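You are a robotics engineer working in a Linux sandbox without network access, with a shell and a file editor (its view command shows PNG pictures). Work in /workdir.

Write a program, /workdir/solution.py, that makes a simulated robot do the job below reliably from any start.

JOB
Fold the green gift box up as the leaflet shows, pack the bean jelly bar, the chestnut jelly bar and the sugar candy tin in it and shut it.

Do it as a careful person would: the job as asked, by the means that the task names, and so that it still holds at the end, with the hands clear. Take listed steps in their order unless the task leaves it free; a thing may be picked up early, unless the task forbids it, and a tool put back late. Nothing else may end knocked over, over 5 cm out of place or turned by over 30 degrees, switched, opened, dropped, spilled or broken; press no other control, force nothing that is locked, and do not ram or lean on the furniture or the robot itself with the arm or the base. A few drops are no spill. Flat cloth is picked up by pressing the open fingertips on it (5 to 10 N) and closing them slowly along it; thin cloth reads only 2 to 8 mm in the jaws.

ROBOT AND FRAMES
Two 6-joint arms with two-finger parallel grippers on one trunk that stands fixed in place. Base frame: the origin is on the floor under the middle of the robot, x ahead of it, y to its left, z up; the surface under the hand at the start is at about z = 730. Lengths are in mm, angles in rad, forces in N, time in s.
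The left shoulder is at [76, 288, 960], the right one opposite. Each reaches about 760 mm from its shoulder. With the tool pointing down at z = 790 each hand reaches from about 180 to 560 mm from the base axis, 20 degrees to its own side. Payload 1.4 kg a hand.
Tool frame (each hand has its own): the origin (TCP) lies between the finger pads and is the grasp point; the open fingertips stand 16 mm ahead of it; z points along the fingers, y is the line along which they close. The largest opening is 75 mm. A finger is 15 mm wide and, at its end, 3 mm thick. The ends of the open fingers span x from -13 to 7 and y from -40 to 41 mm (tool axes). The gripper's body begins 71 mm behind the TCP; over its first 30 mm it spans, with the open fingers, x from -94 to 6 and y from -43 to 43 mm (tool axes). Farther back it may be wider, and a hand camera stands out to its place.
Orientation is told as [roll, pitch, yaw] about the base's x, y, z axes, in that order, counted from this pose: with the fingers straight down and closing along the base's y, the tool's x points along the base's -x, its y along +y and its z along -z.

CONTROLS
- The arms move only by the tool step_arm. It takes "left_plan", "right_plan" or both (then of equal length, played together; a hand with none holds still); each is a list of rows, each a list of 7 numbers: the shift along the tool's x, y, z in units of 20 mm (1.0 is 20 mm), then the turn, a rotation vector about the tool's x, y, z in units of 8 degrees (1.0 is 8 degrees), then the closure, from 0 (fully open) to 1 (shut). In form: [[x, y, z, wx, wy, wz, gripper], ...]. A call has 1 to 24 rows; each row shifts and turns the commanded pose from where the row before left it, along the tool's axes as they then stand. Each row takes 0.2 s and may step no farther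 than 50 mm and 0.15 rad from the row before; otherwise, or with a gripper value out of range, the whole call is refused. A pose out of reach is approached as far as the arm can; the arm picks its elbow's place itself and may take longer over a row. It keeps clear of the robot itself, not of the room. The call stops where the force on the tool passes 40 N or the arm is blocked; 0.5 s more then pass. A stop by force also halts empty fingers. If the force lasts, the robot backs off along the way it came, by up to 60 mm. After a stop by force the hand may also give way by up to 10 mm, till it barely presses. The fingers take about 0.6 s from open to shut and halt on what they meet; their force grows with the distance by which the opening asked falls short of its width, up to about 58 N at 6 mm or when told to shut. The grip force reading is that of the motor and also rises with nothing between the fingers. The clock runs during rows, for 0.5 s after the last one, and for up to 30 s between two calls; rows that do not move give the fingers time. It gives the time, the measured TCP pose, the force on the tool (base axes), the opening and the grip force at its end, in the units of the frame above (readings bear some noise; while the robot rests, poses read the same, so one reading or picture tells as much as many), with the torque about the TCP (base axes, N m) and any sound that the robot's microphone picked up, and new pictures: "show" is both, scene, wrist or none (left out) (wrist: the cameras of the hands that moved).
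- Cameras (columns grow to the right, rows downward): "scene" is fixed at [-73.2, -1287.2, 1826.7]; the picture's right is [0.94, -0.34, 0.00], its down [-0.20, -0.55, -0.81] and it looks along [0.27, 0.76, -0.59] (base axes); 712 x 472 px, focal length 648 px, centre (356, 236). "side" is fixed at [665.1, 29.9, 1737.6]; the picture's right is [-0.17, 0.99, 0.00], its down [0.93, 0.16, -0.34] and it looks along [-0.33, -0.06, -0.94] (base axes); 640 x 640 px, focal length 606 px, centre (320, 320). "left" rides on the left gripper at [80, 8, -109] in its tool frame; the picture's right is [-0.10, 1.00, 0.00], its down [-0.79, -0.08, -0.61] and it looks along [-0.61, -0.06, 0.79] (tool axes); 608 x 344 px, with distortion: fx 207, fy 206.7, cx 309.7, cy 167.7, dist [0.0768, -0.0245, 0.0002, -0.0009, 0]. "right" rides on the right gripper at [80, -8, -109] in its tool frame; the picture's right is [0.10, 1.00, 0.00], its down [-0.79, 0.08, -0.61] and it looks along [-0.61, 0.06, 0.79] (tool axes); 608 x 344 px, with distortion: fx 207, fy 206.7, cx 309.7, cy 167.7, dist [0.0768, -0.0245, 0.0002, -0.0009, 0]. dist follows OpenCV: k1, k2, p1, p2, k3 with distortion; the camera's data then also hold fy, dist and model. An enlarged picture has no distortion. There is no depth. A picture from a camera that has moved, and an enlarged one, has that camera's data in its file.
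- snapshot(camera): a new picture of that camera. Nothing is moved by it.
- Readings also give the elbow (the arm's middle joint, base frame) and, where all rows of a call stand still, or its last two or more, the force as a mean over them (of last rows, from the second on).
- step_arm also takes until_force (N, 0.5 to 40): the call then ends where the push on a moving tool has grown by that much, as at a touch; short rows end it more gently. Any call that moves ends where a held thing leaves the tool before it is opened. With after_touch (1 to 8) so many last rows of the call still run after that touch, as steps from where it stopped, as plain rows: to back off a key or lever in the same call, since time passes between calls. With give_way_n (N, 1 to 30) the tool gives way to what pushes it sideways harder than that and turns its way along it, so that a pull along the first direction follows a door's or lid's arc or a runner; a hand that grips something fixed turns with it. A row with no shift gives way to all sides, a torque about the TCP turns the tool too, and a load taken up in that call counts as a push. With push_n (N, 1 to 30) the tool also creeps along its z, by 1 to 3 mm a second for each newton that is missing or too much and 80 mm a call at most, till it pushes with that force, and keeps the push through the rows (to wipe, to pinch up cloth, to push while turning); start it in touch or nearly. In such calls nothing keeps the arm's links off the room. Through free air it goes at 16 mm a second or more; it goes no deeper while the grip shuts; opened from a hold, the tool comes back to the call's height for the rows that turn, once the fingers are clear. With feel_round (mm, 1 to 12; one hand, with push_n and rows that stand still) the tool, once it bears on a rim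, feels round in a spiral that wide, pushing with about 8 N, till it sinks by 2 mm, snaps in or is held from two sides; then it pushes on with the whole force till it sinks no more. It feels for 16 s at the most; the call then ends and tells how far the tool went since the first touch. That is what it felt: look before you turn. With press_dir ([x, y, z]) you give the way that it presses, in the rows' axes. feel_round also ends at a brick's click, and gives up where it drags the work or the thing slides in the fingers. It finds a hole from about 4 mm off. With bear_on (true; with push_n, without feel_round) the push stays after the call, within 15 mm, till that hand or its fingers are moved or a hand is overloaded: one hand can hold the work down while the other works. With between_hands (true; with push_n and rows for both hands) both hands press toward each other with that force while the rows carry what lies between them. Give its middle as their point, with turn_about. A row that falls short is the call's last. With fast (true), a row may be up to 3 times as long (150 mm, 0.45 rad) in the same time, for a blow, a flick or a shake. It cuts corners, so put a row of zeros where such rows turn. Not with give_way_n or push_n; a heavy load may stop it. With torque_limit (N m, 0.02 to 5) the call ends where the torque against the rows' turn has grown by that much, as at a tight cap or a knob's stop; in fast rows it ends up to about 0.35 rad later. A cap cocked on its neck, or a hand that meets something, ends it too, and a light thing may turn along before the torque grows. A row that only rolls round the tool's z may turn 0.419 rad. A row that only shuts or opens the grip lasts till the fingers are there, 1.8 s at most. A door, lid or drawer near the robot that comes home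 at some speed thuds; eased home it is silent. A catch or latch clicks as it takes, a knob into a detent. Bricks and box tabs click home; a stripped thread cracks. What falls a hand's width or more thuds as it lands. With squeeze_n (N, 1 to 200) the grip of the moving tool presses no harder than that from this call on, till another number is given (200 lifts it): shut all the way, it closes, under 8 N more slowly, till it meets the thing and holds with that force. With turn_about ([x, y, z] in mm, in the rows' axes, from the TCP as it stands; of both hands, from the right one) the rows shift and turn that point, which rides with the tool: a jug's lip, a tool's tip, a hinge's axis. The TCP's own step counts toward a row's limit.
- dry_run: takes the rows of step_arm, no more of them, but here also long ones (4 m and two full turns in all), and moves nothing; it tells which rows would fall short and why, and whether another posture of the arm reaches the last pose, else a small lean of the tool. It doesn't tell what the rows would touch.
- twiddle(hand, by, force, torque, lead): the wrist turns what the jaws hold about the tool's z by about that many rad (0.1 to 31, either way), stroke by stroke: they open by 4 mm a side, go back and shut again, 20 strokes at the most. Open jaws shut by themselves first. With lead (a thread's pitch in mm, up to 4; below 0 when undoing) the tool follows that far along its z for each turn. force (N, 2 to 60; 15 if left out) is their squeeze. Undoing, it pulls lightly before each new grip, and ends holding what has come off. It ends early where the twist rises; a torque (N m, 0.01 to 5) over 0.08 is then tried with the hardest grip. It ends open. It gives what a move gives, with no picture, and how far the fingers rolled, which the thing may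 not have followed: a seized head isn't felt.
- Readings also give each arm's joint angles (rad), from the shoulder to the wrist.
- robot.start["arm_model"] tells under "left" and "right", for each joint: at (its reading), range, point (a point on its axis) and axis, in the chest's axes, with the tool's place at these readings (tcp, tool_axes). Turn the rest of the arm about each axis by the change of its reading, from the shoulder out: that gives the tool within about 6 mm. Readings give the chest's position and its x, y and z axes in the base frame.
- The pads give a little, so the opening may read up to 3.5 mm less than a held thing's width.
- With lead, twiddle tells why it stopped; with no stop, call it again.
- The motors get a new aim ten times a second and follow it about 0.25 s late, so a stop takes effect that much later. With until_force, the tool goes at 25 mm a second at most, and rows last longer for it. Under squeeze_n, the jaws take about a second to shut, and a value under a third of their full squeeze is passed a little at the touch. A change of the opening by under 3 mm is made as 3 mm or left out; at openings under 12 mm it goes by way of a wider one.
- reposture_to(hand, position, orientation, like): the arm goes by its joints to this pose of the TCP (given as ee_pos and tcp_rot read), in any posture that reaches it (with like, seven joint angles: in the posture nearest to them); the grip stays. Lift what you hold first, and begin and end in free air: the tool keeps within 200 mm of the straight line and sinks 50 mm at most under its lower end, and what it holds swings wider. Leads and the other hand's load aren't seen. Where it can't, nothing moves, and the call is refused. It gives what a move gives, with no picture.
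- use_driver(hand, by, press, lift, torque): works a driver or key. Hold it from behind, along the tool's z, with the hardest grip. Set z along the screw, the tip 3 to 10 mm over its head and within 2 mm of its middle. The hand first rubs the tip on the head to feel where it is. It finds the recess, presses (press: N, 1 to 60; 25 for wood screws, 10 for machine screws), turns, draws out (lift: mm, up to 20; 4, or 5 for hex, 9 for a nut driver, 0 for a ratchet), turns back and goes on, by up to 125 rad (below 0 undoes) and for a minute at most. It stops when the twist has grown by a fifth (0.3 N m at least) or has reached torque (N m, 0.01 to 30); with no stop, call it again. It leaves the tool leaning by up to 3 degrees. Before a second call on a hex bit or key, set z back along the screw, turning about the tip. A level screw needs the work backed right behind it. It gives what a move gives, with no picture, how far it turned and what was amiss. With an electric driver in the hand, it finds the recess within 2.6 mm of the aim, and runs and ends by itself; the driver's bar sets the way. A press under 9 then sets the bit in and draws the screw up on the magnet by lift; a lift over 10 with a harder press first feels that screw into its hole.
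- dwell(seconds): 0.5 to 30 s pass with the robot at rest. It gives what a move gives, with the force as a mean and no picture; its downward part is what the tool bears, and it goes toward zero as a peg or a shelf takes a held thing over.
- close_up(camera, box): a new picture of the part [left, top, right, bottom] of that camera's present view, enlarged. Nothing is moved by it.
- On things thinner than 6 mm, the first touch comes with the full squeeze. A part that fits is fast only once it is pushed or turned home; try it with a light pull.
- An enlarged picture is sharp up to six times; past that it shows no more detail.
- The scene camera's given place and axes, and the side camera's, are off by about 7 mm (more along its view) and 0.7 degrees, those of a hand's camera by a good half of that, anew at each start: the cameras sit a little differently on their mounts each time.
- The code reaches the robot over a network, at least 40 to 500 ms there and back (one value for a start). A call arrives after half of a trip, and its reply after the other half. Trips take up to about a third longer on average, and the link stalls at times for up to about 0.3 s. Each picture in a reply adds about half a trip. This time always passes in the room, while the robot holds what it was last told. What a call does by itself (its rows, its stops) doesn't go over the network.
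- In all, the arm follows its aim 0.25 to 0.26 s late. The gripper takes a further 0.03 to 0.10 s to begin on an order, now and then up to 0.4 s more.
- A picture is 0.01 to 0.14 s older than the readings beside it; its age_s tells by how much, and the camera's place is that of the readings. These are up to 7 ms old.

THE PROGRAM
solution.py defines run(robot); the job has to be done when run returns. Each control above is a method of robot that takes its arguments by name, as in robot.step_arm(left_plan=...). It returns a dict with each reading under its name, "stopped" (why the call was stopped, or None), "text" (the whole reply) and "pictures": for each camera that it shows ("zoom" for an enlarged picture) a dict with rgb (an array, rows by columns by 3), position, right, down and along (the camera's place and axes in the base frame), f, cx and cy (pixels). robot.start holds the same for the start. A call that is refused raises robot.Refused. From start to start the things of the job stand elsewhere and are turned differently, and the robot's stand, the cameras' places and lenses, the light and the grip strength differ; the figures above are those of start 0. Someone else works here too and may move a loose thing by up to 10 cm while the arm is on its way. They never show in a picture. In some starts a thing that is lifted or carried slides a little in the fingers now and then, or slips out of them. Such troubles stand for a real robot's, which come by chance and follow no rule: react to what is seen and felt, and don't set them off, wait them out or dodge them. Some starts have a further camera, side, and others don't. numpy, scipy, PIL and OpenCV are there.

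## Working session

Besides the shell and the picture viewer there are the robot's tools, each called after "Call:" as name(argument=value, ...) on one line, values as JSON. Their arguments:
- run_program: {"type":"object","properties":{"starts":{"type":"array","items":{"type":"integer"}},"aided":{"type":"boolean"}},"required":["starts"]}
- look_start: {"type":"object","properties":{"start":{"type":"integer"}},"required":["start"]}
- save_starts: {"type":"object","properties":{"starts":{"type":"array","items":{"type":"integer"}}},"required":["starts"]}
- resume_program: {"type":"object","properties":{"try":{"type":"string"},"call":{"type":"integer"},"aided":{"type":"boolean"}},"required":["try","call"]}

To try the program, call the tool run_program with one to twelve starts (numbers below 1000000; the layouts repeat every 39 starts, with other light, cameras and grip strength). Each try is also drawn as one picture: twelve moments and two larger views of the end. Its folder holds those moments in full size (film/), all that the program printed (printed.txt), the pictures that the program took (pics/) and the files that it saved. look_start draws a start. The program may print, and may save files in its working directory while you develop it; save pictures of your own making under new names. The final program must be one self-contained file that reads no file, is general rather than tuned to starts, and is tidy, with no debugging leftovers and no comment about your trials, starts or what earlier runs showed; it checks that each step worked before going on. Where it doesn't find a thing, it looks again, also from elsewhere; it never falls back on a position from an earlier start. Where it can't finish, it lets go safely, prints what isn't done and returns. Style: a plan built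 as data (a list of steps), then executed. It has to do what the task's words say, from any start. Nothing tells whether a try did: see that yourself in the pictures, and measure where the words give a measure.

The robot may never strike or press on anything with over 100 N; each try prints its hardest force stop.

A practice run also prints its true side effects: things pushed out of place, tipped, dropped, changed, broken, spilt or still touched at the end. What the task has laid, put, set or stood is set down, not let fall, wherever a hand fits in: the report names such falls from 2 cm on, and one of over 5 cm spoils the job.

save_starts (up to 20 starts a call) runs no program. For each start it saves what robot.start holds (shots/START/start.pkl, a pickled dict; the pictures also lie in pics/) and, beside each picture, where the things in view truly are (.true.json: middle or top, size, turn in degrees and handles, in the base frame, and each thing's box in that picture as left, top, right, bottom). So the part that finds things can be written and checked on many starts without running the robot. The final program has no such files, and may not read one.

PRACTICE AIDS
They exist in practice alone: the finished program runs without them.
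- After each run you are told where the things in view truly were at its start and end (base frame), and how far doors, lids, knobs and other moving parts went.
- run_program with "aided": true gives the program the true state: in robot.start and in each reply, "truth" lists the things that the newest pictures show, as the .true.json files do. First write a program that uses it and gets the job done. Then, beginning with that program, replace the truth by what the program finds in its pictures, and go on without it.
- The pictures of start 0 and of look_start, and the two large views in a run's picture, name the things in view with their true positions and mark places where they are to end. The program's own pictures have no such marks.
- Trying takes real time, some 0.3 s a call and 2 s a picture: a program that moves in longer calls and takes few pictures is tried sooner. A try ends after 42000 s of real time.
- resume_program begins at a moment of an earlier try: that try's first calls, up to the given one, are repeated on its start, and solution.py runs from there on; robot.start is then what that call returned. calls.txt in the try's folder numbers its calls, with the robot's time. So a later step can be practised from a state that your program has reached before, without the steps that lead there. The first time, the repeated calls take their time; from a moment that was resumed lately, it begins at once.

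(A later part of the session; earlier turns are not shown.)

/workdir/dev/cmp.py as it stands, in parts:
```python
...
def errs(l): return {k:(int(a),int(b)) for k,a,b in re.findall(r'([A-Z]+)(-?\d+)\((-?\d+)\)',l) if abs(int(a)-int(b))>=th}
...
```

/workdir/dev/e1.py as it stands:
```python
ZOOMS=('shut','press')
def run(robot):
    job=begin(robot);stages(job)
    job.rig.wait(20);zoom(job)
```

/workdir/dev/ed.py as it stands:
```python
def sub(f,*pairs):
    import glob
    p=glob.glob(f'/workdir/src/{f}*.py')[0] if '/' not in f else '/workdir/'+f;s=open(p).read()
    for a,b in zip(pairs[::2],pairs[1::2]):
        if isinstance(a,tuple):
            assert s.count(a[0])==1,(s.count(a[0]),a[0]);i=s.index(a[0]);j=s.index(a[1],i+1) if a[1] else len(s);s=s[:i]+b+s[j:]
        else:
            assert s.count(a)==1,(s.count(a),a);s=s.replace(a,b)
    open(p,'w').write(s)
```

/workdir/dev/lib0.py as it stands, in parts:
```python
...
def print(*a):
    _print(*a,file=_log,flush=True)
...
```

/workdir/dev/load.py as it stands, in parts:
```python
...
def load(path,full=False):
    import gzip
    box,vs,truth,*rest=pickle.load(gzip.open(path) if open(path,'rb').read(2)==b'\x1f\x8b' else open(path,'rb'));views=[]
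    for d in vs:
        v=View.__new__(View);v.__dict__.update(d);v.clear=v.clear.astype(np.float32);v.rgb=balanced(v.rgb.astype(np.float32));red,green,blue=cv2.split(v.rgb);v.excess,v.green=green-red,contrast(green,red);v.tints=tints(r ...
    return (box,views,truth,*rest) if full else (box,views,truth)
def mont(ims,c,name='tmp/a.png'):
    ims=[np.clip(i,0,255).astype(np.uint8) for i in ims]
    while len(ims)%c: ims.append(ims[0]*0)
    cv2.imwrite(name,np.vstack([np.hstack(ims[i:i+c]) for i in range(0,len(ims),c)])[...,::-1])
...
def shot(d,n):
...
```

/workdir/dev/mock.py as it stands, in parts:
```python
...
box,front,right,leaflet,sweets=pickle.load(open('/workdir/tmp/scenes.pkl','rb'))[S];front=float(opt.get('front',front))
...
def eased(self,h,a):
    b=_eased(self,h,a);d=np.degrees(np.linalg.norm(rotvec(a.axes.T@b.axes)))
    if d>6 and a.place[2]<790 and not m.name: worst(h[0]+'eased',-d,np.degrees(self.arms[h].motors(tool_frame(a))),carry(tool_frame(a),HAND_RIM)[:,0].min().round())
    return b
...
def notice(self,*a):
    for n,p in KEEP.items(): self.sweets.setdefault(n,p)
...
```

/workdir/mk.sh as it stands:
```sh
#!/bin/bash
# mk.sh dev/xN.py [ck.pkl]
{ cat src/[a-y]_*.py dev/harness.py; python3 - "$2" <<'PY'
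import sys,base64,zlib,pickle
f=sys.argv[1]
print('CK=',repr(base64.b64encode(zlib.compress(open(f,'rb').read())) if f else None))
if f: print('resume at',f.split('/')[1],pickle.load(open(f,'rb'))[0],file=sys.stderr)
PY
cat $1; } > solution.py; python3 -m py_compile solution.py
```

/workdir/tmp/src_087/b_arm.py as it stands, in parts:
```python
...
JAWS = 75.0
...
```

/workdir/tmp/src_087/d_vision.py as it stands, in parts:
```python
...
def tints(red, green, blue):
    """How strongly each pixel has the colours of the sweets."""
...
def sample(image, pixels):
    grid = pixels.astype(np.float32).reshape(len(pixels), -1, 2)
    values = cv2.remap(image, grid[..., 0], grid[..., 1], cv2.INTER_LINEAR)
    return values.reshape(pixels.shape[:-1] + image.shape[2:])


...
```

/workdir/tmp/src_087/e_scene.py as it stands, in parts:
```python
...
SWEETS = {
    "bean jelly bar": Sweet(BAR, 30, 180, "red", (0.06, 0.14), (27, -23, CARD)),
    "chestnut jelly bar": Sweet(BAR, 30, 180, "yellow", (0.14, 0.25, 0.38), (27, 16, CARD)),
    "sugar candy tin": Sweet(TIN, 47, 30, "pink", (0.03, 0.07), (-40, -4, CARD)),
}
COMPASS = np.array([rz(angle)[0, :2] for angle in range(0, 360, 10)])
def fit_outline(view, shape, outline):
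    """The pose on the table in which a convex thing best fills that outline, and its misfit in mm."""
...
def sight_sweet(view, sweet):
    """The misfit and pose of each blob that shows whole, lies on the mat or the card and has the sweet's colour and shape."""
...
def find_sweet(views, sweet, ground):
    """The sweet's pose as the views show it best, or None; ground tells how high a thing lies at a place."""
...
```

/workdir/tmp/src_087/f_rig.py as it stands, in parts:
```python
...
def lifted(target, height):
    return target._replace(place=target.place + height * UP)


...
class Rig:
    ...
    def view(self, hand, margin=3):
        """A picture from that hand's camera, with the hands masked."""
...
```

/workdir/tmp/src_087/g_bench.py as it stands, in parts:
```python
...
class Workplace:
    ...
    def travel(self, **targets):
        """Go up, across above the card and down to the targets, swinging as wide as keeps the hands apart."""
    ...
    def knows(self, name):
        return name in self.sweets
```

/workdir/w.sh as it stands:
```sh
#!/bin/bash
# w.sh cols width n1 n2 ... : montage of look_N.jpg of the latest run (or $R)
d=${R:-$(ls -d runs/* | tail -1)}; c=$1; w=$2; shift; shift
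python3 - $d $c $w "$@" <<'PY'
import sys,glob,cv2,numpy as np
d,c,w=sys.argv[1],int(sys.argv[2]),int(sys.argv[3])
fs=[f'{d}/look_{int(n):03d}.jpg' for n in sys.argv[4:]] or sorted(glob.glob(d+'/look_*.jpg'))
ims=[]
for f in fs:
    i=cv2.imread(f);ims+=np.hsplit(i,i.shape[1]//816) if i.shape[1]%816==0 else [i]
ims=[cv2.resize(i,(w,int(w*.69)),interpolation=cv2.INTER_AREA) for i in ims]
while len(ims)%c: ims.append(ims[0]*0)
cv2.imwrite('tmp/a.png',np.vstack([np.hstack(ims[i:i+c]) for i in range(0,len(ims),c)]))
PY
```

```bash
cd /workdir && sed -n '/fold the left lid wing @285/,/fold the right lid wing @330/p' runs/087_start48/log.txt | cut -c1-230 | grep -v "^      . 29[0-6]"; echo; sed -n '1,/lay the box/p' runs/087_start44/log.txt | grep -v "^      \." | cut -c1-220; grep "!!" runs/087_start23/log.txt | cut -c1-300
```

```text
> fold the left lid wing @285 t752
      . 287 l at [124. -34.  -0.] aim [125. -30.   3.] f[ -0.  -0. -15.] F[-1. -1. 18.] g0
      . 288 r at [171. 111.  -1.] aim [170. 115.   3.] f[-0. -0. -2.] F[-0.  2.  2.] g63 | l at [124. -34.  -0.] aim [125. -30.   3.] f[ -0.  -0. -15.] F[-0. -1. 19.] g0
      . 289 r at [171. 102.  11.] aim [170. 105.  12.] f[ 0. -4.  1.] F[ 1.  2. -1.] g63 | l at [122. -31.   0.] aim [125. -30.   3.] f[ -0.   2. -15.] F[-1. -4. 18.] g0
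      . 297 r at [171. 122.  42.] aim [170. 118.  48.] f[0. 0. 0.] F[ 2. -5. -1.] g63 | l at [123. -34.  -1.] aim [125. -30.   3.] f[ -0.  -0. -15.] F[-1. -1. 17.] g0
      . 298 l at [126. -27.  16.] aim [125. -30.  17.] f[0. 0. 0.] F[ 1.  2. -2.] g0
  look 301 617/55 [422.  94.] -103 d[-17.  -2.]-0 t0 FW89 WT90 IW90 LS90 LFE90 LBE91 LW19 RS89 RFE90 RBE87 RW10
> fold the left lid wing @301 t788
   dry ['9, 18 ', '9, 16, 17, 18 ']
      . 303 l at [124. -35.  -1.] aim [125. -30.   3.] f[ -0.   0. -15.] F[-2. -2. 20.] g0
      . 304 r at [170. 117.  -1.] aim [170. 113.   4.] f[-0.  0. -2.] F[-2.  4.  4.] g63 | l at [124. -35.  -1.] aim [125. -30.   3.] f[ -0.   0. -15.] F[-1. -0. 20.] g0
      . 305 r at [171. 100.   5.] aim [170. 101.  11.] f[ 0. -3.  1.] F[ 2.  2. -1.] g63 | l at [123. -34.  -0.] aim [125. -30.   3.] f[ -0.   2. -15.] F[-2. -4. 18.] g0
      . 306 r at [171.  97.   9.] aim [170.  97.  16.] f[ 0. -3.  1.] F[ 0.  5. -1.] g63 | l at [123. -34.  -0.] aim [125. -30.   3.] f[ -0.   2. -15.] F[-1. -2. 17.] g0
      . 307 r at [171.  94.  12.] aim [170.  92.  18.] f[ 0. -3.  1.] F[-2.  7. -1.] g63 | l at [123. -33.   0.] aim [125. -30.   3.] f[ -0.   2. -15.] F[-1. -3. 19.] g0
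      . 308 r at [171.  82.  18.] aim [170.  87.  20.] f[ 0. -5.  1.] F[-3.  9. -1.] g63 | l at [123. -33.   0.] aim [125. -30.   3.] f[ -0.   3. -15.] F[-1. -4. 16.] g0
   !! 309 stopped in row 3 (left hand): the arm was blocked (hand on something outside); the commanded pose is now the measured one
   HALT 309 stopped in row 3 (left hand): the arm was blocked (hand on something outside); the commanded pose is now the measured one
      . 310 l at [124. -28.  62.] aim [128. -26.  70.] f[0. 0. 0.] F[-1. -2. -0.] g10 | r at [171.  53.  71.] aim [172.  56.  70.] f[0. 0. 0.] F[-1.  1. -1.] g73
  look 316 603/62 [415.  95.] -108 d[-18.  -3.]-1 t0 FW90 WT90 IW90 LS90 LFE90 LBE90 LW37 RS90 RFE90 RBE87 RW9
> fold the left lid wing @316 t822
   dry ['8 ', '8 ']
   dry ['5, 18 ', '5, 6, 7, 8, 9, 16, 17, 18 ']
   dry ['8, 9 ']
      . 318 l at [124. -36.  -0.] aim [125. -30.   3.] f[ -0.   0. -15.] F[-1. -1. 16.] g0
      . 319 r at [172. 106.   4.] aim [170. 107.   8.] f[0. 0. 0.] F[-1.  2. -1.] g64 | l at [124. -36.  -0.] aim [125. -30.   3.] f[ -0.   0. -15.] F[-0. -0. 17.] g0
      . 320 r at [172.  88.  15.] aim [170.  93.  16.] f[ 0. -3.  1.] F[ 2.  2. -1.] g64 | l at [123. -34.   0.] aim [125. -30.   3.] f[ -0.   2. -15.] F[-0. -3. 14.] g0
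      . 321 r at [172.  77.  19.] aim [170.  80.  21.] f[ 0. -4.  3.] F[-0.  5. -3.] g64 | l at [123. -34.   0.] aim [125. -30.   3.] f[ -0.   2. -15.] F[-1. -3. 14.] g0
      . 322 r at [172.  73.  19.] aim [170.  71.  21.] f[ 0. -5.  0.] F[-0.  8. -2.] g64 | l at [123. -34.   0.] aim [125. -30.   3.] f[ -0.   3. -15.] F[-0. -4. 15.] g0
      . 323 r at [173.  66.  17.] aim [170.  66.  18.] f[-0. -5. -1.] F[-0.  6.  1.] g64 | l at [123. -34.   0.] aim [125. -30.   3.] f[ -0.   3. -15.] F[ 0. -3. 15.] g0
      . 324 r at [173.  60.  11.] aim [170.  60.  13.] f[-0. -3. -3.] F[-1.  4.  3.] g64 | l at [123. -34.   0.] aim [125. -30.   3.] f[ -0.   2. -15.] F[ 0. -2. 16.] g0
      . 326 r at [171.  97.  46.] aim [170.  96.  48.] f[0. 0. 0.] F[ 3. -3. -0.] g64 | l at [124. -36.  -0.] aim [125. -30.   3.] f[ -0.   0. -15.] F[ 1.  1. 17.] g0
      . 327 l at [126. -30.  17.] aim [125. -30.  17.] f[0. 0. 0.] F[ 0. -0. -0.] g0
  look 330 629/51 [415.  95.] -108 d[-18.  -3.]0 t0 FW90 WT90 IW90 LS90 LFE90 LBE90 LW89 RS89 RFE90 RBE86 RW8
> fold the right lid wing @330 t861

> find the box @0 t0
  sweet 26 bean  [459. 350.] 150 bench [290. -94.] (array([-1., -1.]), 1, 0, 739.0)
  sweet 26 chest [537. 253.] 121 bench [ 179. -150.] (array([5., 3.]), -4, 0, 739.0)
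  sweet 26 sugar [ 546. -152.] -2 bench [-219.  -77.] (array([ 1., -3.]), 20, 0, 739.0)
  table 290.0 -254.0 leaflet (array([668., 392.]), -8) box [427.  47.] 12 stations [array([386.,  76.]), array([416.1,  92. ]), array([416.1,  92. ])] [array([459., 350.]), array([537., 253.]), array([ 546., -152.])]
> set the chestnut jelly bar aside @26 t52
  sweet 29 chest [532. 248.] 125 bench [ 176. -145.] (array([ 0., -2.]), 0, 0, 739.0)
  sweet 36 chest [498. 425.] 1 bench [ 356. -147.] (array([-1.,  1.]), 1, 0, 739.0)
> set the sugar candy tin aside @36 t82
  sweet 39 sugar [ 546. -152.] 149 bench [-219.  -77.] (array([ 1., -3.]), -9, 0, 739.0)
  sweet 47 bean  [467. 364.] 150 bench [ 302. -104.] (array([ 7., 13.]), 1, 0, 739.0)
  sweet 47 chest [508. 441.] 2 bench [ 369. -160.] (array([ 9., 17.]), 2, 0, 739.0)
  sweet 47 sugar [329.  15.] 102 bench [-12. 102.] (array([ 3., -1.]), 62, 0, 742.0)
> set the sugar candy tin aside @47 t113
   HALT 50 the sugar candy tin is not where it was
> find the sugar candy tin @52 t127
  sweet 54 sugar [326.  13.] 150 bench [-13. 105.] (array([ 0., -3.]), -70, 0, 742.0)
> set the sugar candy tin aside @54 t131
   HALT 56 the sugar candy tin is not where it was
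> find the sugar candy tin @58 t140
  sweet 60 sugar [326.  13.] 30 bench [-13. 106.] (array([-0., -3.]), -10, 0, 742.0)
> set the sugar candy tin aside @60 t144
   HALT 62 the sugar candy tin is not where it was
> find the sugar candy tin @64 t154
  sweet 66 sugar [326.  13.] 120 bench [-13. 105.] (array([ 0., -3.]), 80, 0, 742.0)
> set the sugar candy tin aside @66 t157
   HALT 68 the sugar candy tin is not where it was
> find the sugar candy tin @70 t167
  sweet 72 sugar [326.  13.] 107 bench [-13. 105.] (array([ 0., -3.]), 67, 0, 742.0)
> lay the box within reach @72 t170
   !! 241 stopped in row 9 (left hand): the held thing left the tool; the commanded pose is now the measured one
   !! 255 heard: click, click
   !! 303 right hand out of reach, approached as far as the arm can: row 3 (row 3: the arm would meet the other arm; short by 4.0 mm and 0.0 rad)
   !! 305 right hand out of reach, approached as far as the arm can: row 3 (row 3: the arm would meet the other arm; short by 4.0 mm and 0.0 rad)
   !! 368 stopped in row 7 (right hand): the held thing left the tool; the commanded pose is now the measured one
```

```bash
cd /workdir && cat src/h_pack.py
```

```text
# ---------------------------------------------------------------- moving the sweets

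SQUEEZE = 4.5
# The aims with which the jaws take a sweet and set it down, and where the sweet lies in the tool's frame between them.
Grasp = namedtuple("Grasp", "take put held")


def holding(pose, gap, pitch, offset):
    """The aim with which the jaws stand astride a sweet."""
    return aim(pose, (offset - 3, 0, 4.5), 0, (pitch, 0), gap)


def stretch(hand, places):
    """By how much these places lie outside the part of the table that the hand reaches with ease."""
    x, y, _ = places.T
    return np.clip([np.linalg.norm(places[..., :2] - SHOULDERS[hand], axis=-1) - 440, 300 - x, -70 - HANDS[hand] * y], 0, None).sum(0)


def spacing(things, places):
    """How far each place keeps from the points of the things, seen from above."""
    return cKDTree(np.vstack(things)[:, :2]).query(places[:, :2])[0]


class Packer(Workplace):
    def others(self, name):
        return {other: carry(pose, SWEETS[other].shape) for other, pose in self.sweets.items() if other != name}

    def obstacles(self, name):
        """Points over the card and the other sweets."""
        return np.vstack([blank_cloud(self.box, self.folds), *self.others(name).values()])

    def grasp(self, hand, name, goal, period):
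        """The easiest way to take a sweet and to set it down at the goal, turned by any multiple of period."""
        sweet, obstacles = SWEETS[name], self.obstacles(name)
        tree = cKDTree(obstacles[obstacles[:, 2] > TABLE + 2 * CARD])
        offsets, twists = ((0, -20, 20), (0, -20, 20, -40, 40)) if sweet.shape is BAR else ([0], [0])

        def merit(pose, angle, play, hold, twist=0):
            target = holding(pose @ frame(R=rz(angle + twist)), sweet.width + play + abs(twist) / 2, *hold)
            points = carry(tool_frame(target), hand_cloud(target.gap))
            room = min(self.rig.room(hand, raised(target, height)) for height in (0, 55))
            clear = min(2 * tree.query(points, distance_upper_bound=9)[0].min() - 6, leaflet_gap(self.leaflet, points) - 10)
            return min(2 * room, 8) + min(clear, 8) - abs(twist) / 4 + play / 8 - abs(wrap(yaw_of(pose) + angle)) / 60, target

        def pair(hold):
            take = best(merit(self.sweets[name], angle, play, hold, twist) for angle in range(0, 360, sweet.period)
                        for play, twist in [(12, 0), *product([24], twists)])
            put = best(merit(goal, angle, play, hold) for angle in range(0, 360, period) for play in (7, 16))
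            return take[0] + put[0] - abs(hold[0]) / 8 - abs(hold[1]) / 4, take[1], put[1], hold

        _, take, put, hold = best(map(pair, product((0, -12, -24, -36, 15, 28), offsets)))
        return Grasp(self.rig.eased(hand, take), self.rig.eased(hand, put), inverse(tool_frame(holding(frame(), 0, *hold))))

    def approach(self, hand, name, goal, period):
        """Bring the hand over a sweet and look again, till it lies as it was last seen."""
        self.park(OTHER[hand])
        grasp = self.grasp(hand, name, goal, period)
        for _ in range(4):
            above = raised(grasp.take, 65)
            self.travel(**{hand: above._replace(gap=JAWS)})
            del self.sweets[name]
            self.notice([self.rig.view(hand)])
            if not self.knows(name):
                break
            grasp = self.grasp(hand, name, goal, period)
            if np.linalg.norm((grasp.take.place - above.place)[:2]) < 25 and np.abs(grasp.take.axes - above.axes).max() < 0.6:
                return grasp
        raise Halted(f"the {name} is not where it was")

    def passage(self, hand, name, grasp):
        """The lowest way over the table on which a held sweet and the hand pass all else."""
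        sweet, obstacles = SWEETS[name], self.obstacles(name)
        load = np.vstack([hand_cloud(sweet.width), carry(grasp.held, sweet.shape)])
        vias = [self.rig.eased(hand, blend(grasp.take, grasp.put, t)._replace(gap=0)) for t in np.linspace(0, 1, 14)]
        lifts = maximum_filter1d([lift_needed(obstacles, carry(tool_frame(via), load)) for via in vias], 5)
        return [self.rig.eased(hand, lifted(via, lift + 13)) for via, lift in zip(vias, lifts)]

    def fetch(self, hand, name, grasp):
        """Take a sweet lightly and carry it to above its goal; returns the way that it went."""
        take, width, path = grasp.take, SWEETS[name].width, self.passage(hand, name, grasp)
        wide, shut = (lifted(take, gap / 2 * abs(take.axes[2, 1])) for gap in (take.gap, width))
        self.move(70, **{hand: [raised(take, 55), raised(take, 30), wide]})
        self.move(40, {"squeeze_n": SQUEEZE}, **{hand: [shut._replace(gap=0)] * 6})
        if not 12 < self.rig.gap(hand) < width + 4:
            raise Halted(f"the {name} is not in the jaws")
        self.move(100, {"carrying": True}, **{hand: path})
        return path

    def lower(self, hand, put):
        """Bring a held sweet down till it bears on something; returns whether it went all the way."""
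        self.move(45, {"carrying": True}, **{hand: [put._replace(gap=0), put._replace(gap=0, force=-1.5 * UP)]})
        return self.rig.reached(hand).place[2] < put.place[2] + 7

    def release(self, hand, name, put, held):
        """Let go of a sweet that stands on its ground, rise and see how it lies."""
        self.move(60, **{hand: [put] * 3})
        self.sweets[name] = tool_frame(put) @ held
        self.move(80, {"squeeze_n": 200}, **{hand: [self.rig.eased(hand, raised(put, height)._replace(gap=gap))
                                                    for height, gap in ((55, put.gap), (80, JAWS))]})
        self.notice([self.rig.view(hand)], name)

    def working_area(self, first):
        """The table's points that the card and the fingers need from that station on."""
        poses = [level(self.box)] + self.stations[first:]
        return ([blank_cloud(pose, self.folds) for leg in zip(poses, poses[1:]) for pose in between(*leg)]
                + [carry(pose, station.area) for pose, station in zip(poses[1:], STATIONS[first:])])

    def uneven_area(self):
        """The points of the card on which no sweet may wait: its rim, its floor and all that stands up."""
        frames, card = panel_frames(self.box, self.folds), blank_cloud(self.box, self.folds)
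        rim = [carry(frames[NAMES[panel]], (*place, 0)) for panel, place in zip(EDGE_PANEL[EDGE_CUT], EDGE_PLACE[EDGE_CUT])]
        return rim + [carry(self.box, panel_cloud("floor")), card[card[:, 2] > TABLE + 2 * CARD]]

    def handy(self, name):
        return stretch("left", self.sweets[name][:3, 3]) < 30

    def lies_ready(self, name, first):
        """Whether that sweet lies handy for the left hand, and out of the way from that station on."""
        return self.handy(name) and spacing(self.working_area(first), carry(self.sweets[name], SWEETS[name].shape)).min() > 12

    def free_place(self, hand, name, area):
        """The nearest place for a sweet that is clear of the area and handy for this hand and the left one."""
        place, radius = self.sweets[name][:3, 3], np.linalg.norm(SWEETS[name].shape[:, :2], axis=1).max()
        spots = corners(np.arange(self.front + radius + 15, 640, 8),
                        np.arange(self.right + radius + 15, self.right + TABLE_WIDTH - 60, 8), [TABLE])
        easel = [] if self.leaflet is None else [carry(self.leaflet, LEAFLET - (30, 0, 0))]
        free = spacing([*area, *self.others(name).values(), *easel], spots) - radius
        strain = np.maximum(stretch(hand, spots), stretch("left", spots))
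        spot = spots[np.argmax(15 * np.minimum(free, 28) - (strain / 4) ** 3 - np.linalg.norm(spots - place, axis=1))]
        return frame(spot + self.ground(spot) * UP)

    def set_aside(self, name, first, needed=()):
        """Move a sweet out of the way, or first another that hinders the hand; the right hand only passes it on to the left."""
        left, right = (stretch(hand, self.sweets[name][:3, 3]) for hand in HANDS)
        hand, area = ("left", self.working_area(first)) if left <= max(right, 35) else ("right", self.uneven_area())
        grasp = self.approach(hand, name, self.free_place(hand, name, [*area, *needed]), 30)
        room = carry(tool_frame(grasp.take), hand_cloud(grasp.take.gap))
        for other, points in self.others(name).items():
            if not needed and cKDTree(room).query(points)[0].min() < 5:
                return self.set_aside(other, first, [room])
        self.fetch(hand, name, grasp)
        self.lower(hand, grasp.put)
        self.release(hand, name, grasp.put, grasp.held)

    def pack(self, name):
        """Set a sweet in its berth, measuring the box once more from above it; take it back if something is in the way."""
        if not self.handy(name):
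            return self.set_aside(name, -1)
        hand, sweet, bench = "left", SWEETS[name], self.bench
        grasp = self.approach(hand, name, bench @ frame(sweet.berth), sweet.period)
        if not self.packed(name):
            path = self.fetch(hand, name, grasp)
            self.look(HANDS)
            above, put = (moved(self.bench @ inverse(bench), target) for target in (path[-1], grasp.put))
            self.move(60, {"carrying": True}, **{hand: [above]})
            if not self.lower(hand, put):
                put = grasp.take
                self.move(100, {"carrying": True}, **{hand: [above] + path[::-1]})
                self.lower(hand, put)
            self.release(hand, name, put, grasp.held)

    def packed(self, name):
        """Whether that sweet was last seen within a few mm of its berth."""
        sweet = SWEETS[name]
        spread = np.abs(carry(inverse(self.bench) @ self.sweets[name], sweet.shape) - sweet.berth).max(0)
        return ((spread - sweet.shape.max(0))[:2] < (7, 5.5)).all()
```

```bash
cd /workdir && R=runs/087_start44 ./w.sh 2 608 50 54 56 60; cat src/e_scene.py | sed -n 1,75p; sed -n '/lay the box within reach @72/,/loosen the left side/p' runs/087_start44/log.txt | grep -v "^      \." | cut -c1-170
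```

```text
# ---------------------------------------------------------------- seeing the sweets, the table and the leaflet

SWEET_HEIGHT = 18.0
BAR = corners(np.linspace(-37, 37, 13), np.linspace(-15, 15, 5), (0, SWEET_HEIGHT))
TIN = np.vstack([corners((12, 23.5), [0], (0, SWEET_HEIGHT)) @ rz(angle) for angle in range(0, 360, 15)])
# A sweet looks the same when turned by its period; its berth is its place in the box, in the bench frame.
Sweet = namedtuple("Sweet", "shape width period tint levels berth")
SWEETS = {
    "bean jelly bar": Sweet(BAR, 30, 180, "red", (0.06, 0.14), (27, -23, CARD)),
    "chestnut jelly bar": Sweet(BAR, 30, 180, "yellow", (0.14, 0.25, 0.38), (27, 16, CARD)),
    "sugar candy tin": Sweet(TIN, 47, 30, "pink", (0.03, 0.07), (-40, -4, CARD)),
}
COMPASS = np.array([rz(angle)[0, :2] for angle in range(0, 360, 10)])


def fit_outline(view, shape, outline):
    """The pose on the table in which a convex thing best fills that outline, and its misfit in mm."""
    extent = (outline @ COMPASS.T).max(0)
    ray = view.camera[:3, :3] @ view.rays((outline.min(0) + outline.max(0))[None] / 2)[0]
    depth = (TABLE + SWEET_HEIGHT / 2 - view.camera[2, 3]) / min(ray[2], -0.01)
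    scale = depth / view.focal[0]
    if depth > 600 or not 35 < np.ptp(outline, axis=0).max() * scale < 170:
        return np.inf, None

    def residuals(x):
        return np.r_[((view.pixels(carry(on_table(*x[:3]), shape)) @ COMPASS.T).max(0) + x[3] - extent) * scale, 3 * x[3]]

    x, y, _ = view.camera[:3, 3] + depth * ray
    yaw = min(range(0, 180, 15), key=lambda yaw: np.abs(residuals((x, y, yaw, 0))).sum())
    fit = least_squares(residuals, (x, y, yaw, 0), max_nfev=10)
    return np.sqrt(np.mean(fit.fun ** 2)), on_table(*fit.x[:3])


def sight_sweet(view, sweet):
    """The misfit and pose of each blob that shows whole, lies on the mat or the card and has the sweet's colour and shape."""
    found = []
    for threshold in sweet.levels:
        mask = cv2.morphologyEx((view.tints[sweet.tint] > threshold).astype(np.uint8), cv2.MORPH_CLOSE, np.ones((5, 5)))
        for contour in cv2.findContours(mask, cv2.RETR_EXTERNAL, cv2.CHAIN_APPROX_SIMPLE)[0]:
            hull = cv2.convexHull(contour)
            if cv2.contourArea(hull) < 120:
                continue
            outline = hull[:, 0].astype(float)
            around = outline[(outline @ COMPASS.T).argmax(0)] + 4 * COMPASS
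            if sample(view.clear, around).min() > 0.99 and np.median(sample(view.tints["yellow"], around)) < 0.12:
                found.append(fit_outline(view, sweet.shape, outline))
    return [(misfit, pose) for misfit, pose in found if misfit < 2.2]


def find_sweet(views, sweet, ground):
    """The sweet's pose as the views show it best, or None; ground tells how high a thing lies at a place."""
    found = [(-misfit - np.linalg.norm(pose[:3, 3] - view.camera[:3, 3]) / 100, pose, view.camera[:3, 3] - pose[:3, 3])
             for view in views for misfit, pose in sight_sweet(view, sweet)]
    if found:
        _, pose, to_camera = best(found)
        return frame(ground(pose[:3, 3]) * to_camera / to_camera[2]) @ pose


TABLE_WIDTH, RIM = 900.0, 8.0


def find_table(views):
    """The x of the table's front edge and the y of its right one: there the grey mat gives way to wood."""
    wood, seen = 0, 1e-3
    for view in views:
        telling = view.clear * (view.rgb[..., 0] > 40) * (view.green < 0.08)
        wood += from_above(view, telling * np.clip(view.tints["yellow"] / 0.1 - 1, -1, 1), 0)
        seen += from_above(view, telling, 0)

    def edge(places, profile):
        return places[5 + np.correlate(profile, [1] * 5 + [-1] * 5).argmax()] - CELL / 2 - RIM

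    wood, xs, ys = wood / seen, MAP_X[:, 0], MAP_Y[0]
    front = edge(xs, wood[xs < 480][:, np.abs(ys - 100) < 300].sum(1))
    return front, edge(ys, wood[np.abs(xs - front - 200) < 180][:, ys < -100].sum(0))
> lay the box within reach @72 t170
  look 80 494/13 [395.  63.] -25 d[ 0. -2.]-0 t0 
  sweet 80 bean  [459. 350.] 151 bench [287.  64.] (array([-1., -1.]), 2, 0, 739.0)
> lay the box within reach @80 t188
  look 88 538/23 [383.  71.] -63 d[-0. -3.]1 t0 
> lay the box within reach @88 t205
  look 96 535/23 [388.  75.] -73 d[ 1. -2.]-0 t0 
> set the sugar candy tin aside @96 t221
  sweet 99 chest [500. 422.] 2 bench [207. 301.] (array([ 1., -2.]), 2, 0, 739.0)
  sweet 99 sugar [346. 170.] 103 bench [-13. 103.] (array([ 2., -3.]), -31, 0, 742.0)
  sweet 106 sugar [336. 315.] 77 bench [ 19. 245.] (array([ 1., -0.]), -43, 0, 739.0)
> loosen the left side @106 t248
```

View /workdir/tmp/a.png

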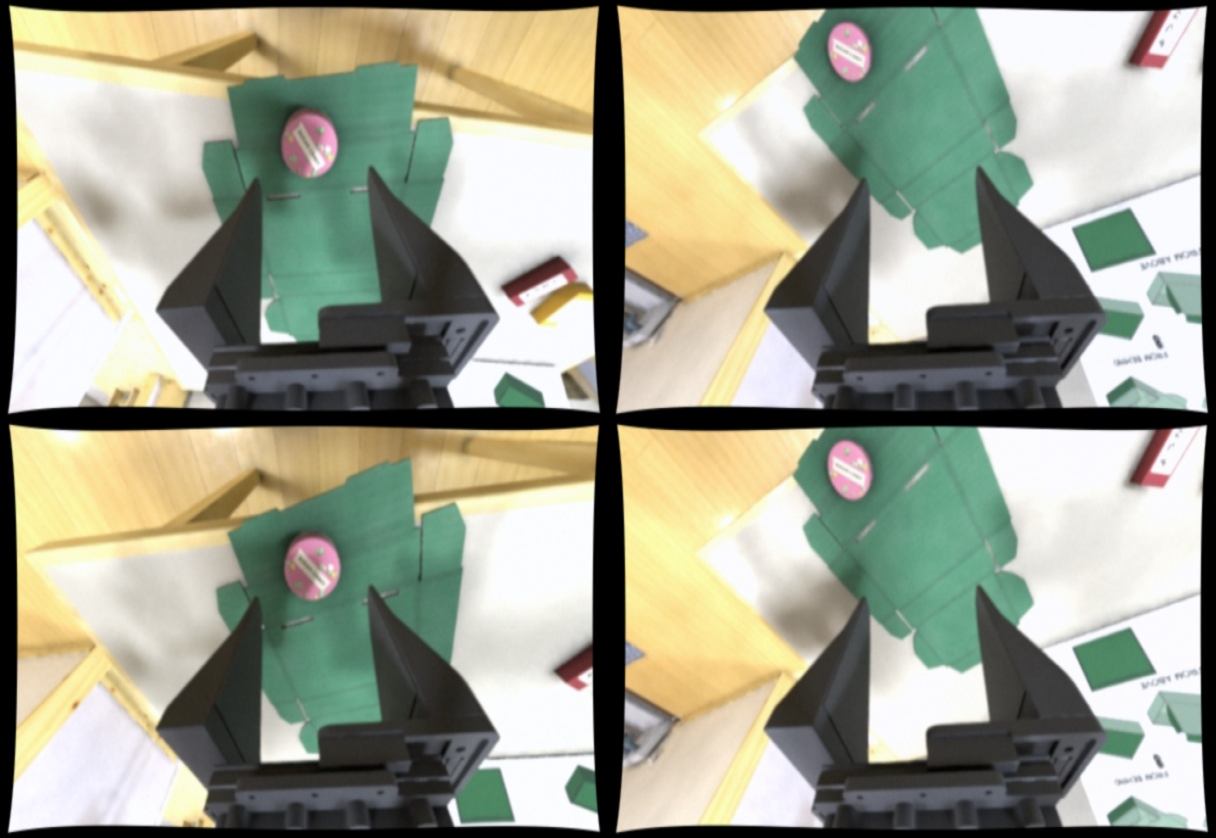

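```bash
cd /workdir && cat dev/load.py | head -30; ls runs/087_start44/pics/*.png | sed -n 18,30p | xargs -n1 basename | tr '\n' ' '
```

```text
import pickle,glob,os,sys,time
os.chdir('/workdir')
exec(''.join(open(f).read() for f in sorted(glob.glob('/workdir/src/[a-y]_*.py'))))
np.set_printoptions(precision=1,suppress=True,linewidth=200)
log=print
def load(path,full=False):
    import gzip
    box,vs,truth,*rest=pickle.load(gzip.open(path) if open(path,'rb').read(2)==b'\x1f\x8b' else open(path,'rb'));views=[]
    for d in vs:
        v=View.__new__(View);v.__dict__.update(d);v.clear=v.clear.astype(np.float32);v.rgb=balanced(v.rgb.astype(np.float32));red,green,blue=cv2.split(v.rgb);v.excess,v.green=green-red,contrast(green,red);v.tints=tints(red,green,blue);views.append(v)
    return (box,views,truth,*rest) if full else (box,views,truth)
def mont(ims,c,name='tmp/a.png'):
    ims=[np.clip(i,0,255).astype(np.uint8) for i in ims]
    while len(ims)%c: ims.append(ims[0]*0)
    cv2.imwrite(name,np.vstack([np.hstack(ims[i:i+c]) for i in range(0,len(ims),c)])[...,::-1])
STARTS=[0,2,3,4,5,7,9,10,11,13,16,18]
def shot(d,n):
    import json
    k=[int(l.split()[0]) for l in open(f'runs/{d}/calls.txt') if 'snapshot' in l or 'close_up' in l].index(n)
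    f=[f for f in sorted(glob.glob(f'runs/{d}/pics/*.png')) if '/000_' not in f][k];hand=f[:-4].split('_')[-1];p=json.load(open(f[:-4]+'.json'));p['rgb']=cv2.imread(f)[...,::-1].copy()
    arm=Arm.__new__(Arm);arm.__dict__.update(pickle.load(open(sorted(glob.glob(f'runs/{d}/ck_*'))[-1],'rb'))[1]['arms'][hand])
    v=View(p);v.hand,v.joints=hand,backward(hand,v.camera@inverse(arm.read_mount));v.camera=arm.tool(v.joints)@arm.mount()
    for piece in hand_pieces(75): v.hide(carry(arm.tool(v.joints),piece),3)
    return v
053_left.png 060_right.png 071_right.png 077_left.png 084_left.png 087_left.png 094_left.png 097_left.png 105_left.png 108_left.png 115_left.png 126_left.png 127_right.png 
```

```bash
cd /workdir && cat > dev/t_tin.py <<'EOF'
exec(open('/workdir/dev/load.py').read())
d='087_start44'
ns=[int(l.split()[0]) for l in open(f'runs/{d}/calls.txt') if 'snapshot' in l][16:20]
ims=[]
for n in ns[:3:2]:
    v=shot(d,n);sw=SWEETS['sugar candy tin']
    for th in sw.levels:
        mask=cv2.morphologyEx((v.tints['pink']>th).astype(np.uint8),cv2.MORPH_CLOSE,np.ones((5,5)))
        for c in cv2.findContours(mask,cv2.RETR_EXTERNAL,cv2.CHAIN_APPROX_SIMPLE)[0]:
            h=cv2.convexHull(c)
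            if cv2.contourArea(h)<120: continue
            o=h[:,0].astype(float);ar=o[(o@COMPASS.T).argmax(0)]+4*COMPASS
            print(n,th,o.mean(0),cv2.contourArea(h),sample(v.clear,ar).min(),np.median(sample(v.tints['yellow'],ar)),fit_outline(v,sw.shape,o)[0])
    z=lambda a:cv2.resize(a[70:170,260:360],None,fx=4,fy=4,interpolation=cv2.INTER_NEAREST)
    ims+=[z(v.rgb),z(np.dstack([v.tints['pink']*1500]*3)),z(np.dstack([v.tints['yellow']*1000]*3))]
mont(ims,3)
EOF
python3 dev/t_tin.py
```

```text
60 0.03 [295.4 128.5] 708.5 1.0 -0.041202664 5.674027723341812
60 0.03 [319.3 114.8] 1590.0 1.0 -0.08971766 2.9970814448947607
60 0.07 [295.9 129.7] 558.5 1.0 0.00010209961 inf
60 0.07 [321.8 113.5] 1436.5 1.0 -0.080268145 3.4369168062122646
69 0.03 [298.1 134.8] 610.0 1.0 -0.036796305 inf
69 0.03 [322.7 116.9] 1625.0 1.0 -0.09054703 2.9837877479030013
69 0.07 [309.8 140.5] 233.5 1.0 -0.030845866 inf
69 0.07 [289.9 130.2] 174.0 1.0 -0.031234177 inf
69 0.07 [321.8 113.9] 1503.0 1.0 -0.04653401 3.33596523883591
```

View /workdir/tmp/a.png

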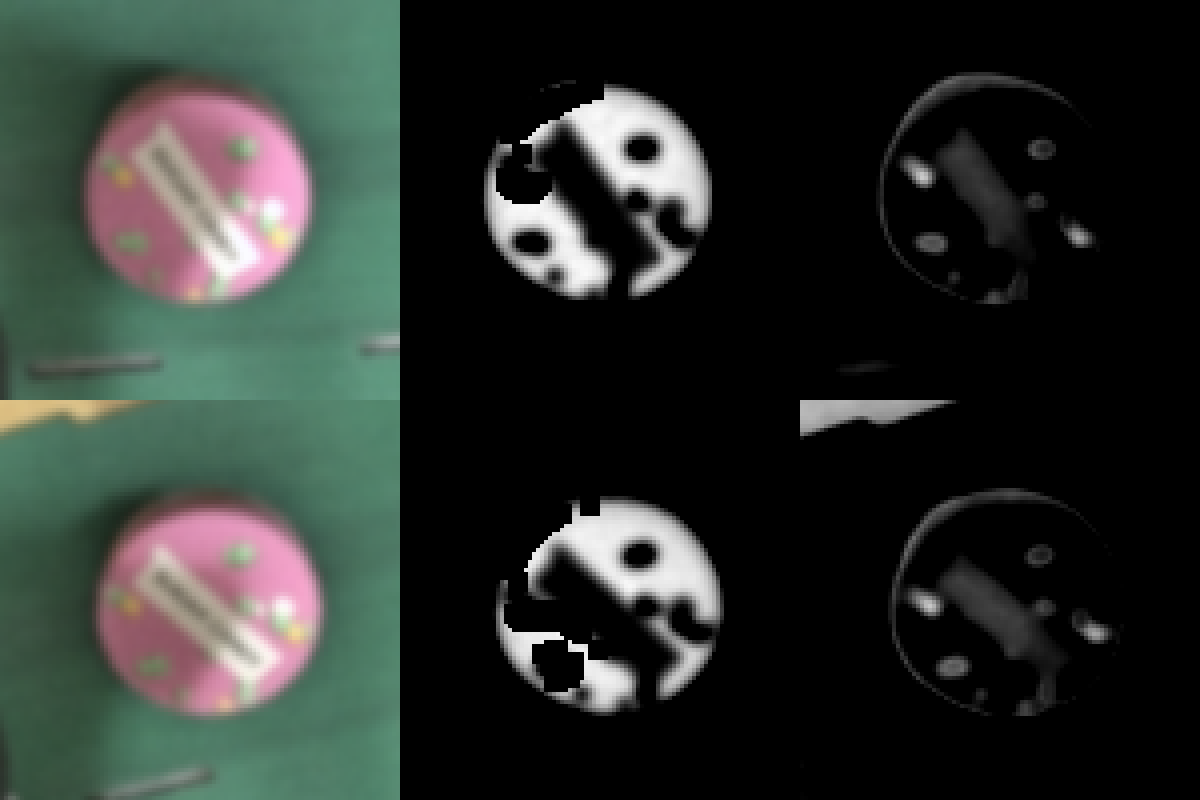

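```bash
cd /workdir && cat > dev/t_sw.py <<'EOF'
exec(open('/workdir/dev/load.py').read())
cv2.setNumThreads(1)
n=Counter();errs=[]
for d in sys.argv[1:]:
  for f in sorted(glob.glob(f'runs/{d}*/v_*.pkl'))[::3]:
    box,views,truth=load(f)
    for name,sw in SWEETS.items():
        for v in views:
            p=find_sweet([v],sw,lambda p:0)
            if p is None: continue
            t=truth.get(name);e=np.linalg.norm(p[:2,3]-t['centre'][:2]-(box[:2,3]-truth['green gift box']['centre'][:2])) if t else 999
            n[name[:5],e<30]+=1
            if e>=30: errs.append((f[5:],name[:5],int(e)))
print(n,errs[:12])
EOF
time python3 dev/t_sw.py 087 080 > tmp/sw_old.txt
cat > /tmp/edit4.py <<'EOF'
exec(open('dev/ed.py').read())
sub('e', '''    for threshold in sweet.levels:
        mask = cv2.morphologyEx((view.tints[sweet.tint] > threshold).astype(np.uint8), cv2.MORPH_CLOSE, np.ones((5, 5)))
''', '''    for threshold, label in product(sweet.levels, (5, 15)):  # a label so many pixels wide may part the colour
        mask = cv2.morphologyEx((view.tints[sweet.tint] > threshold).astype(np.uint8), cv2.MORPH_CLOSE, np.ones((label, label)))
''')
EOF
python3 /tmp/edit4.py; time python3 dev/t_sw.py 087 080 > tmp/sw_new.txt; cat tmp/sw_old.txt tmp/sw_new.txt
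python3 - <<'EOF'
exec(open('/workdir/dev/load.py').read())
d='087_start44'
for n in [int(l.split()[0]) for l in open(f'runs/{d}/calls.txt') if 'snapshot' in l][16:24]:
    v=shot(d,n);print(n,[(round(m,1),p[:2,3].round()) for m,p in sight_sweet(v,SWEETS['sugar candy tin'])])
EOF
```

```text
Counter({('sugar', np.True_): 81, ('bean ', np.True_): 55, ('chest', np.True_): 48, ('bean ', np.False_): 1, ('chest', np.False_): 1, ('sugar', np.False_): 1}) [('087_start23/v_076.pkl', 'bean ', 34), ('087_start23/v_076.pkl', 'chest', 42), ('087_start23/v_076.pkl', 'sugar', 32)]
Counter({('sugar', np.True_): 81, ('bean ', np.True_): 55, ('chest', np.True_): 49, ('bean ', np.False_): 1, ('chest', np.False_): 1, ('sugar', np.False_): 1}) [('087_start23/v_076.pkl', 'bean ', 34), ('087_start23/v_076.pkl', 'chest', 42), ('087_start23/v_076.pkl', 'sugar', 32)]
60 [(np.float64(1.0), array([329.,  13.])), (np.float64(1.4), array([330.,  14.]))]
66 [(np.float64(0.4), array([326.,  12.])), (np.float64(0.4), array([326.,  12.])), (np.float64(0.5), array([326.,  12.]))]
69 [(np.float64(1.0), array([330.,  13.])), (np.float64(1.2), array([330.,  13.]))]
75 [(np.float64(0.4), array([326.,  12.])), (np.float64(0.4), array([326.,  12.])), (np.float64(0.4), array([326.,  12.]))]
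78 [(np.float64(1.4), array([330.,  13.])), (np.float64(1.5), array([331.,  13.]))]
84 [(np.float64(0.5), array([326.,  12.])), (np.float64(0.5), array([326.,  12.])), (np.float64(0.4), array([326.,  12.]))]
87 [(np.float64(1.0), array([329.,  12.])), (np.float64(1.1), array([330.,  12.]))]
93 [(np.float64(0.4), array([326.,  12.])), (np.float64(0.4), array([326.,  12.])), (np.float64(0.4), array([326.,  12.]))]
real	0m6.540s
user	0m6.272s
sys	0m0.177s

real	0m8.815s
user	0m8.845s
sys	0m0.124s
```

```bash
cd /workdir && cat > /tmp/edit5.py <<'EOF'
exec(open('dev/ed.py').read())
sub('h', '''    def approach(self, hand, name, goal, period):''', '''    def shows_below(self, hand, name, above):
        """Whether that sweet is seen anew from this aim, or else from higher up."""
        del self.sweets[name]
        for lift in (0, 50):
            self.travel(**{hand: self.rig.eased(hand, lifted(above, lift))._replace(gap=JAWS)})
            self.notice([self.rig.view(hand)])
            if self.knows(name):
                return True
        return False

    def approach(self, hand, name, goal, period):''',
'''            self.travel(**{hand: above._replace(gap=JAWS)})
            del self.sweets[name]
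            self.notice([self.rig.view(hand)])
            if not self.knows(name):
                break
''', '''            if not self.shows_below(hand, name, above):
                break
''')
EOF
python3 /tmp/edit5.py; ./mk.sh dev/e1.py; cp -r src tmp/src_088; timeout 500 python3 dev/mock.py 5 last=1 2>&1 | tail -5
```

```text
== 5 front 294.0 stations [array([387.,  76.]), array([418.,  92.]), array([418.,  92.])]
t 107
```

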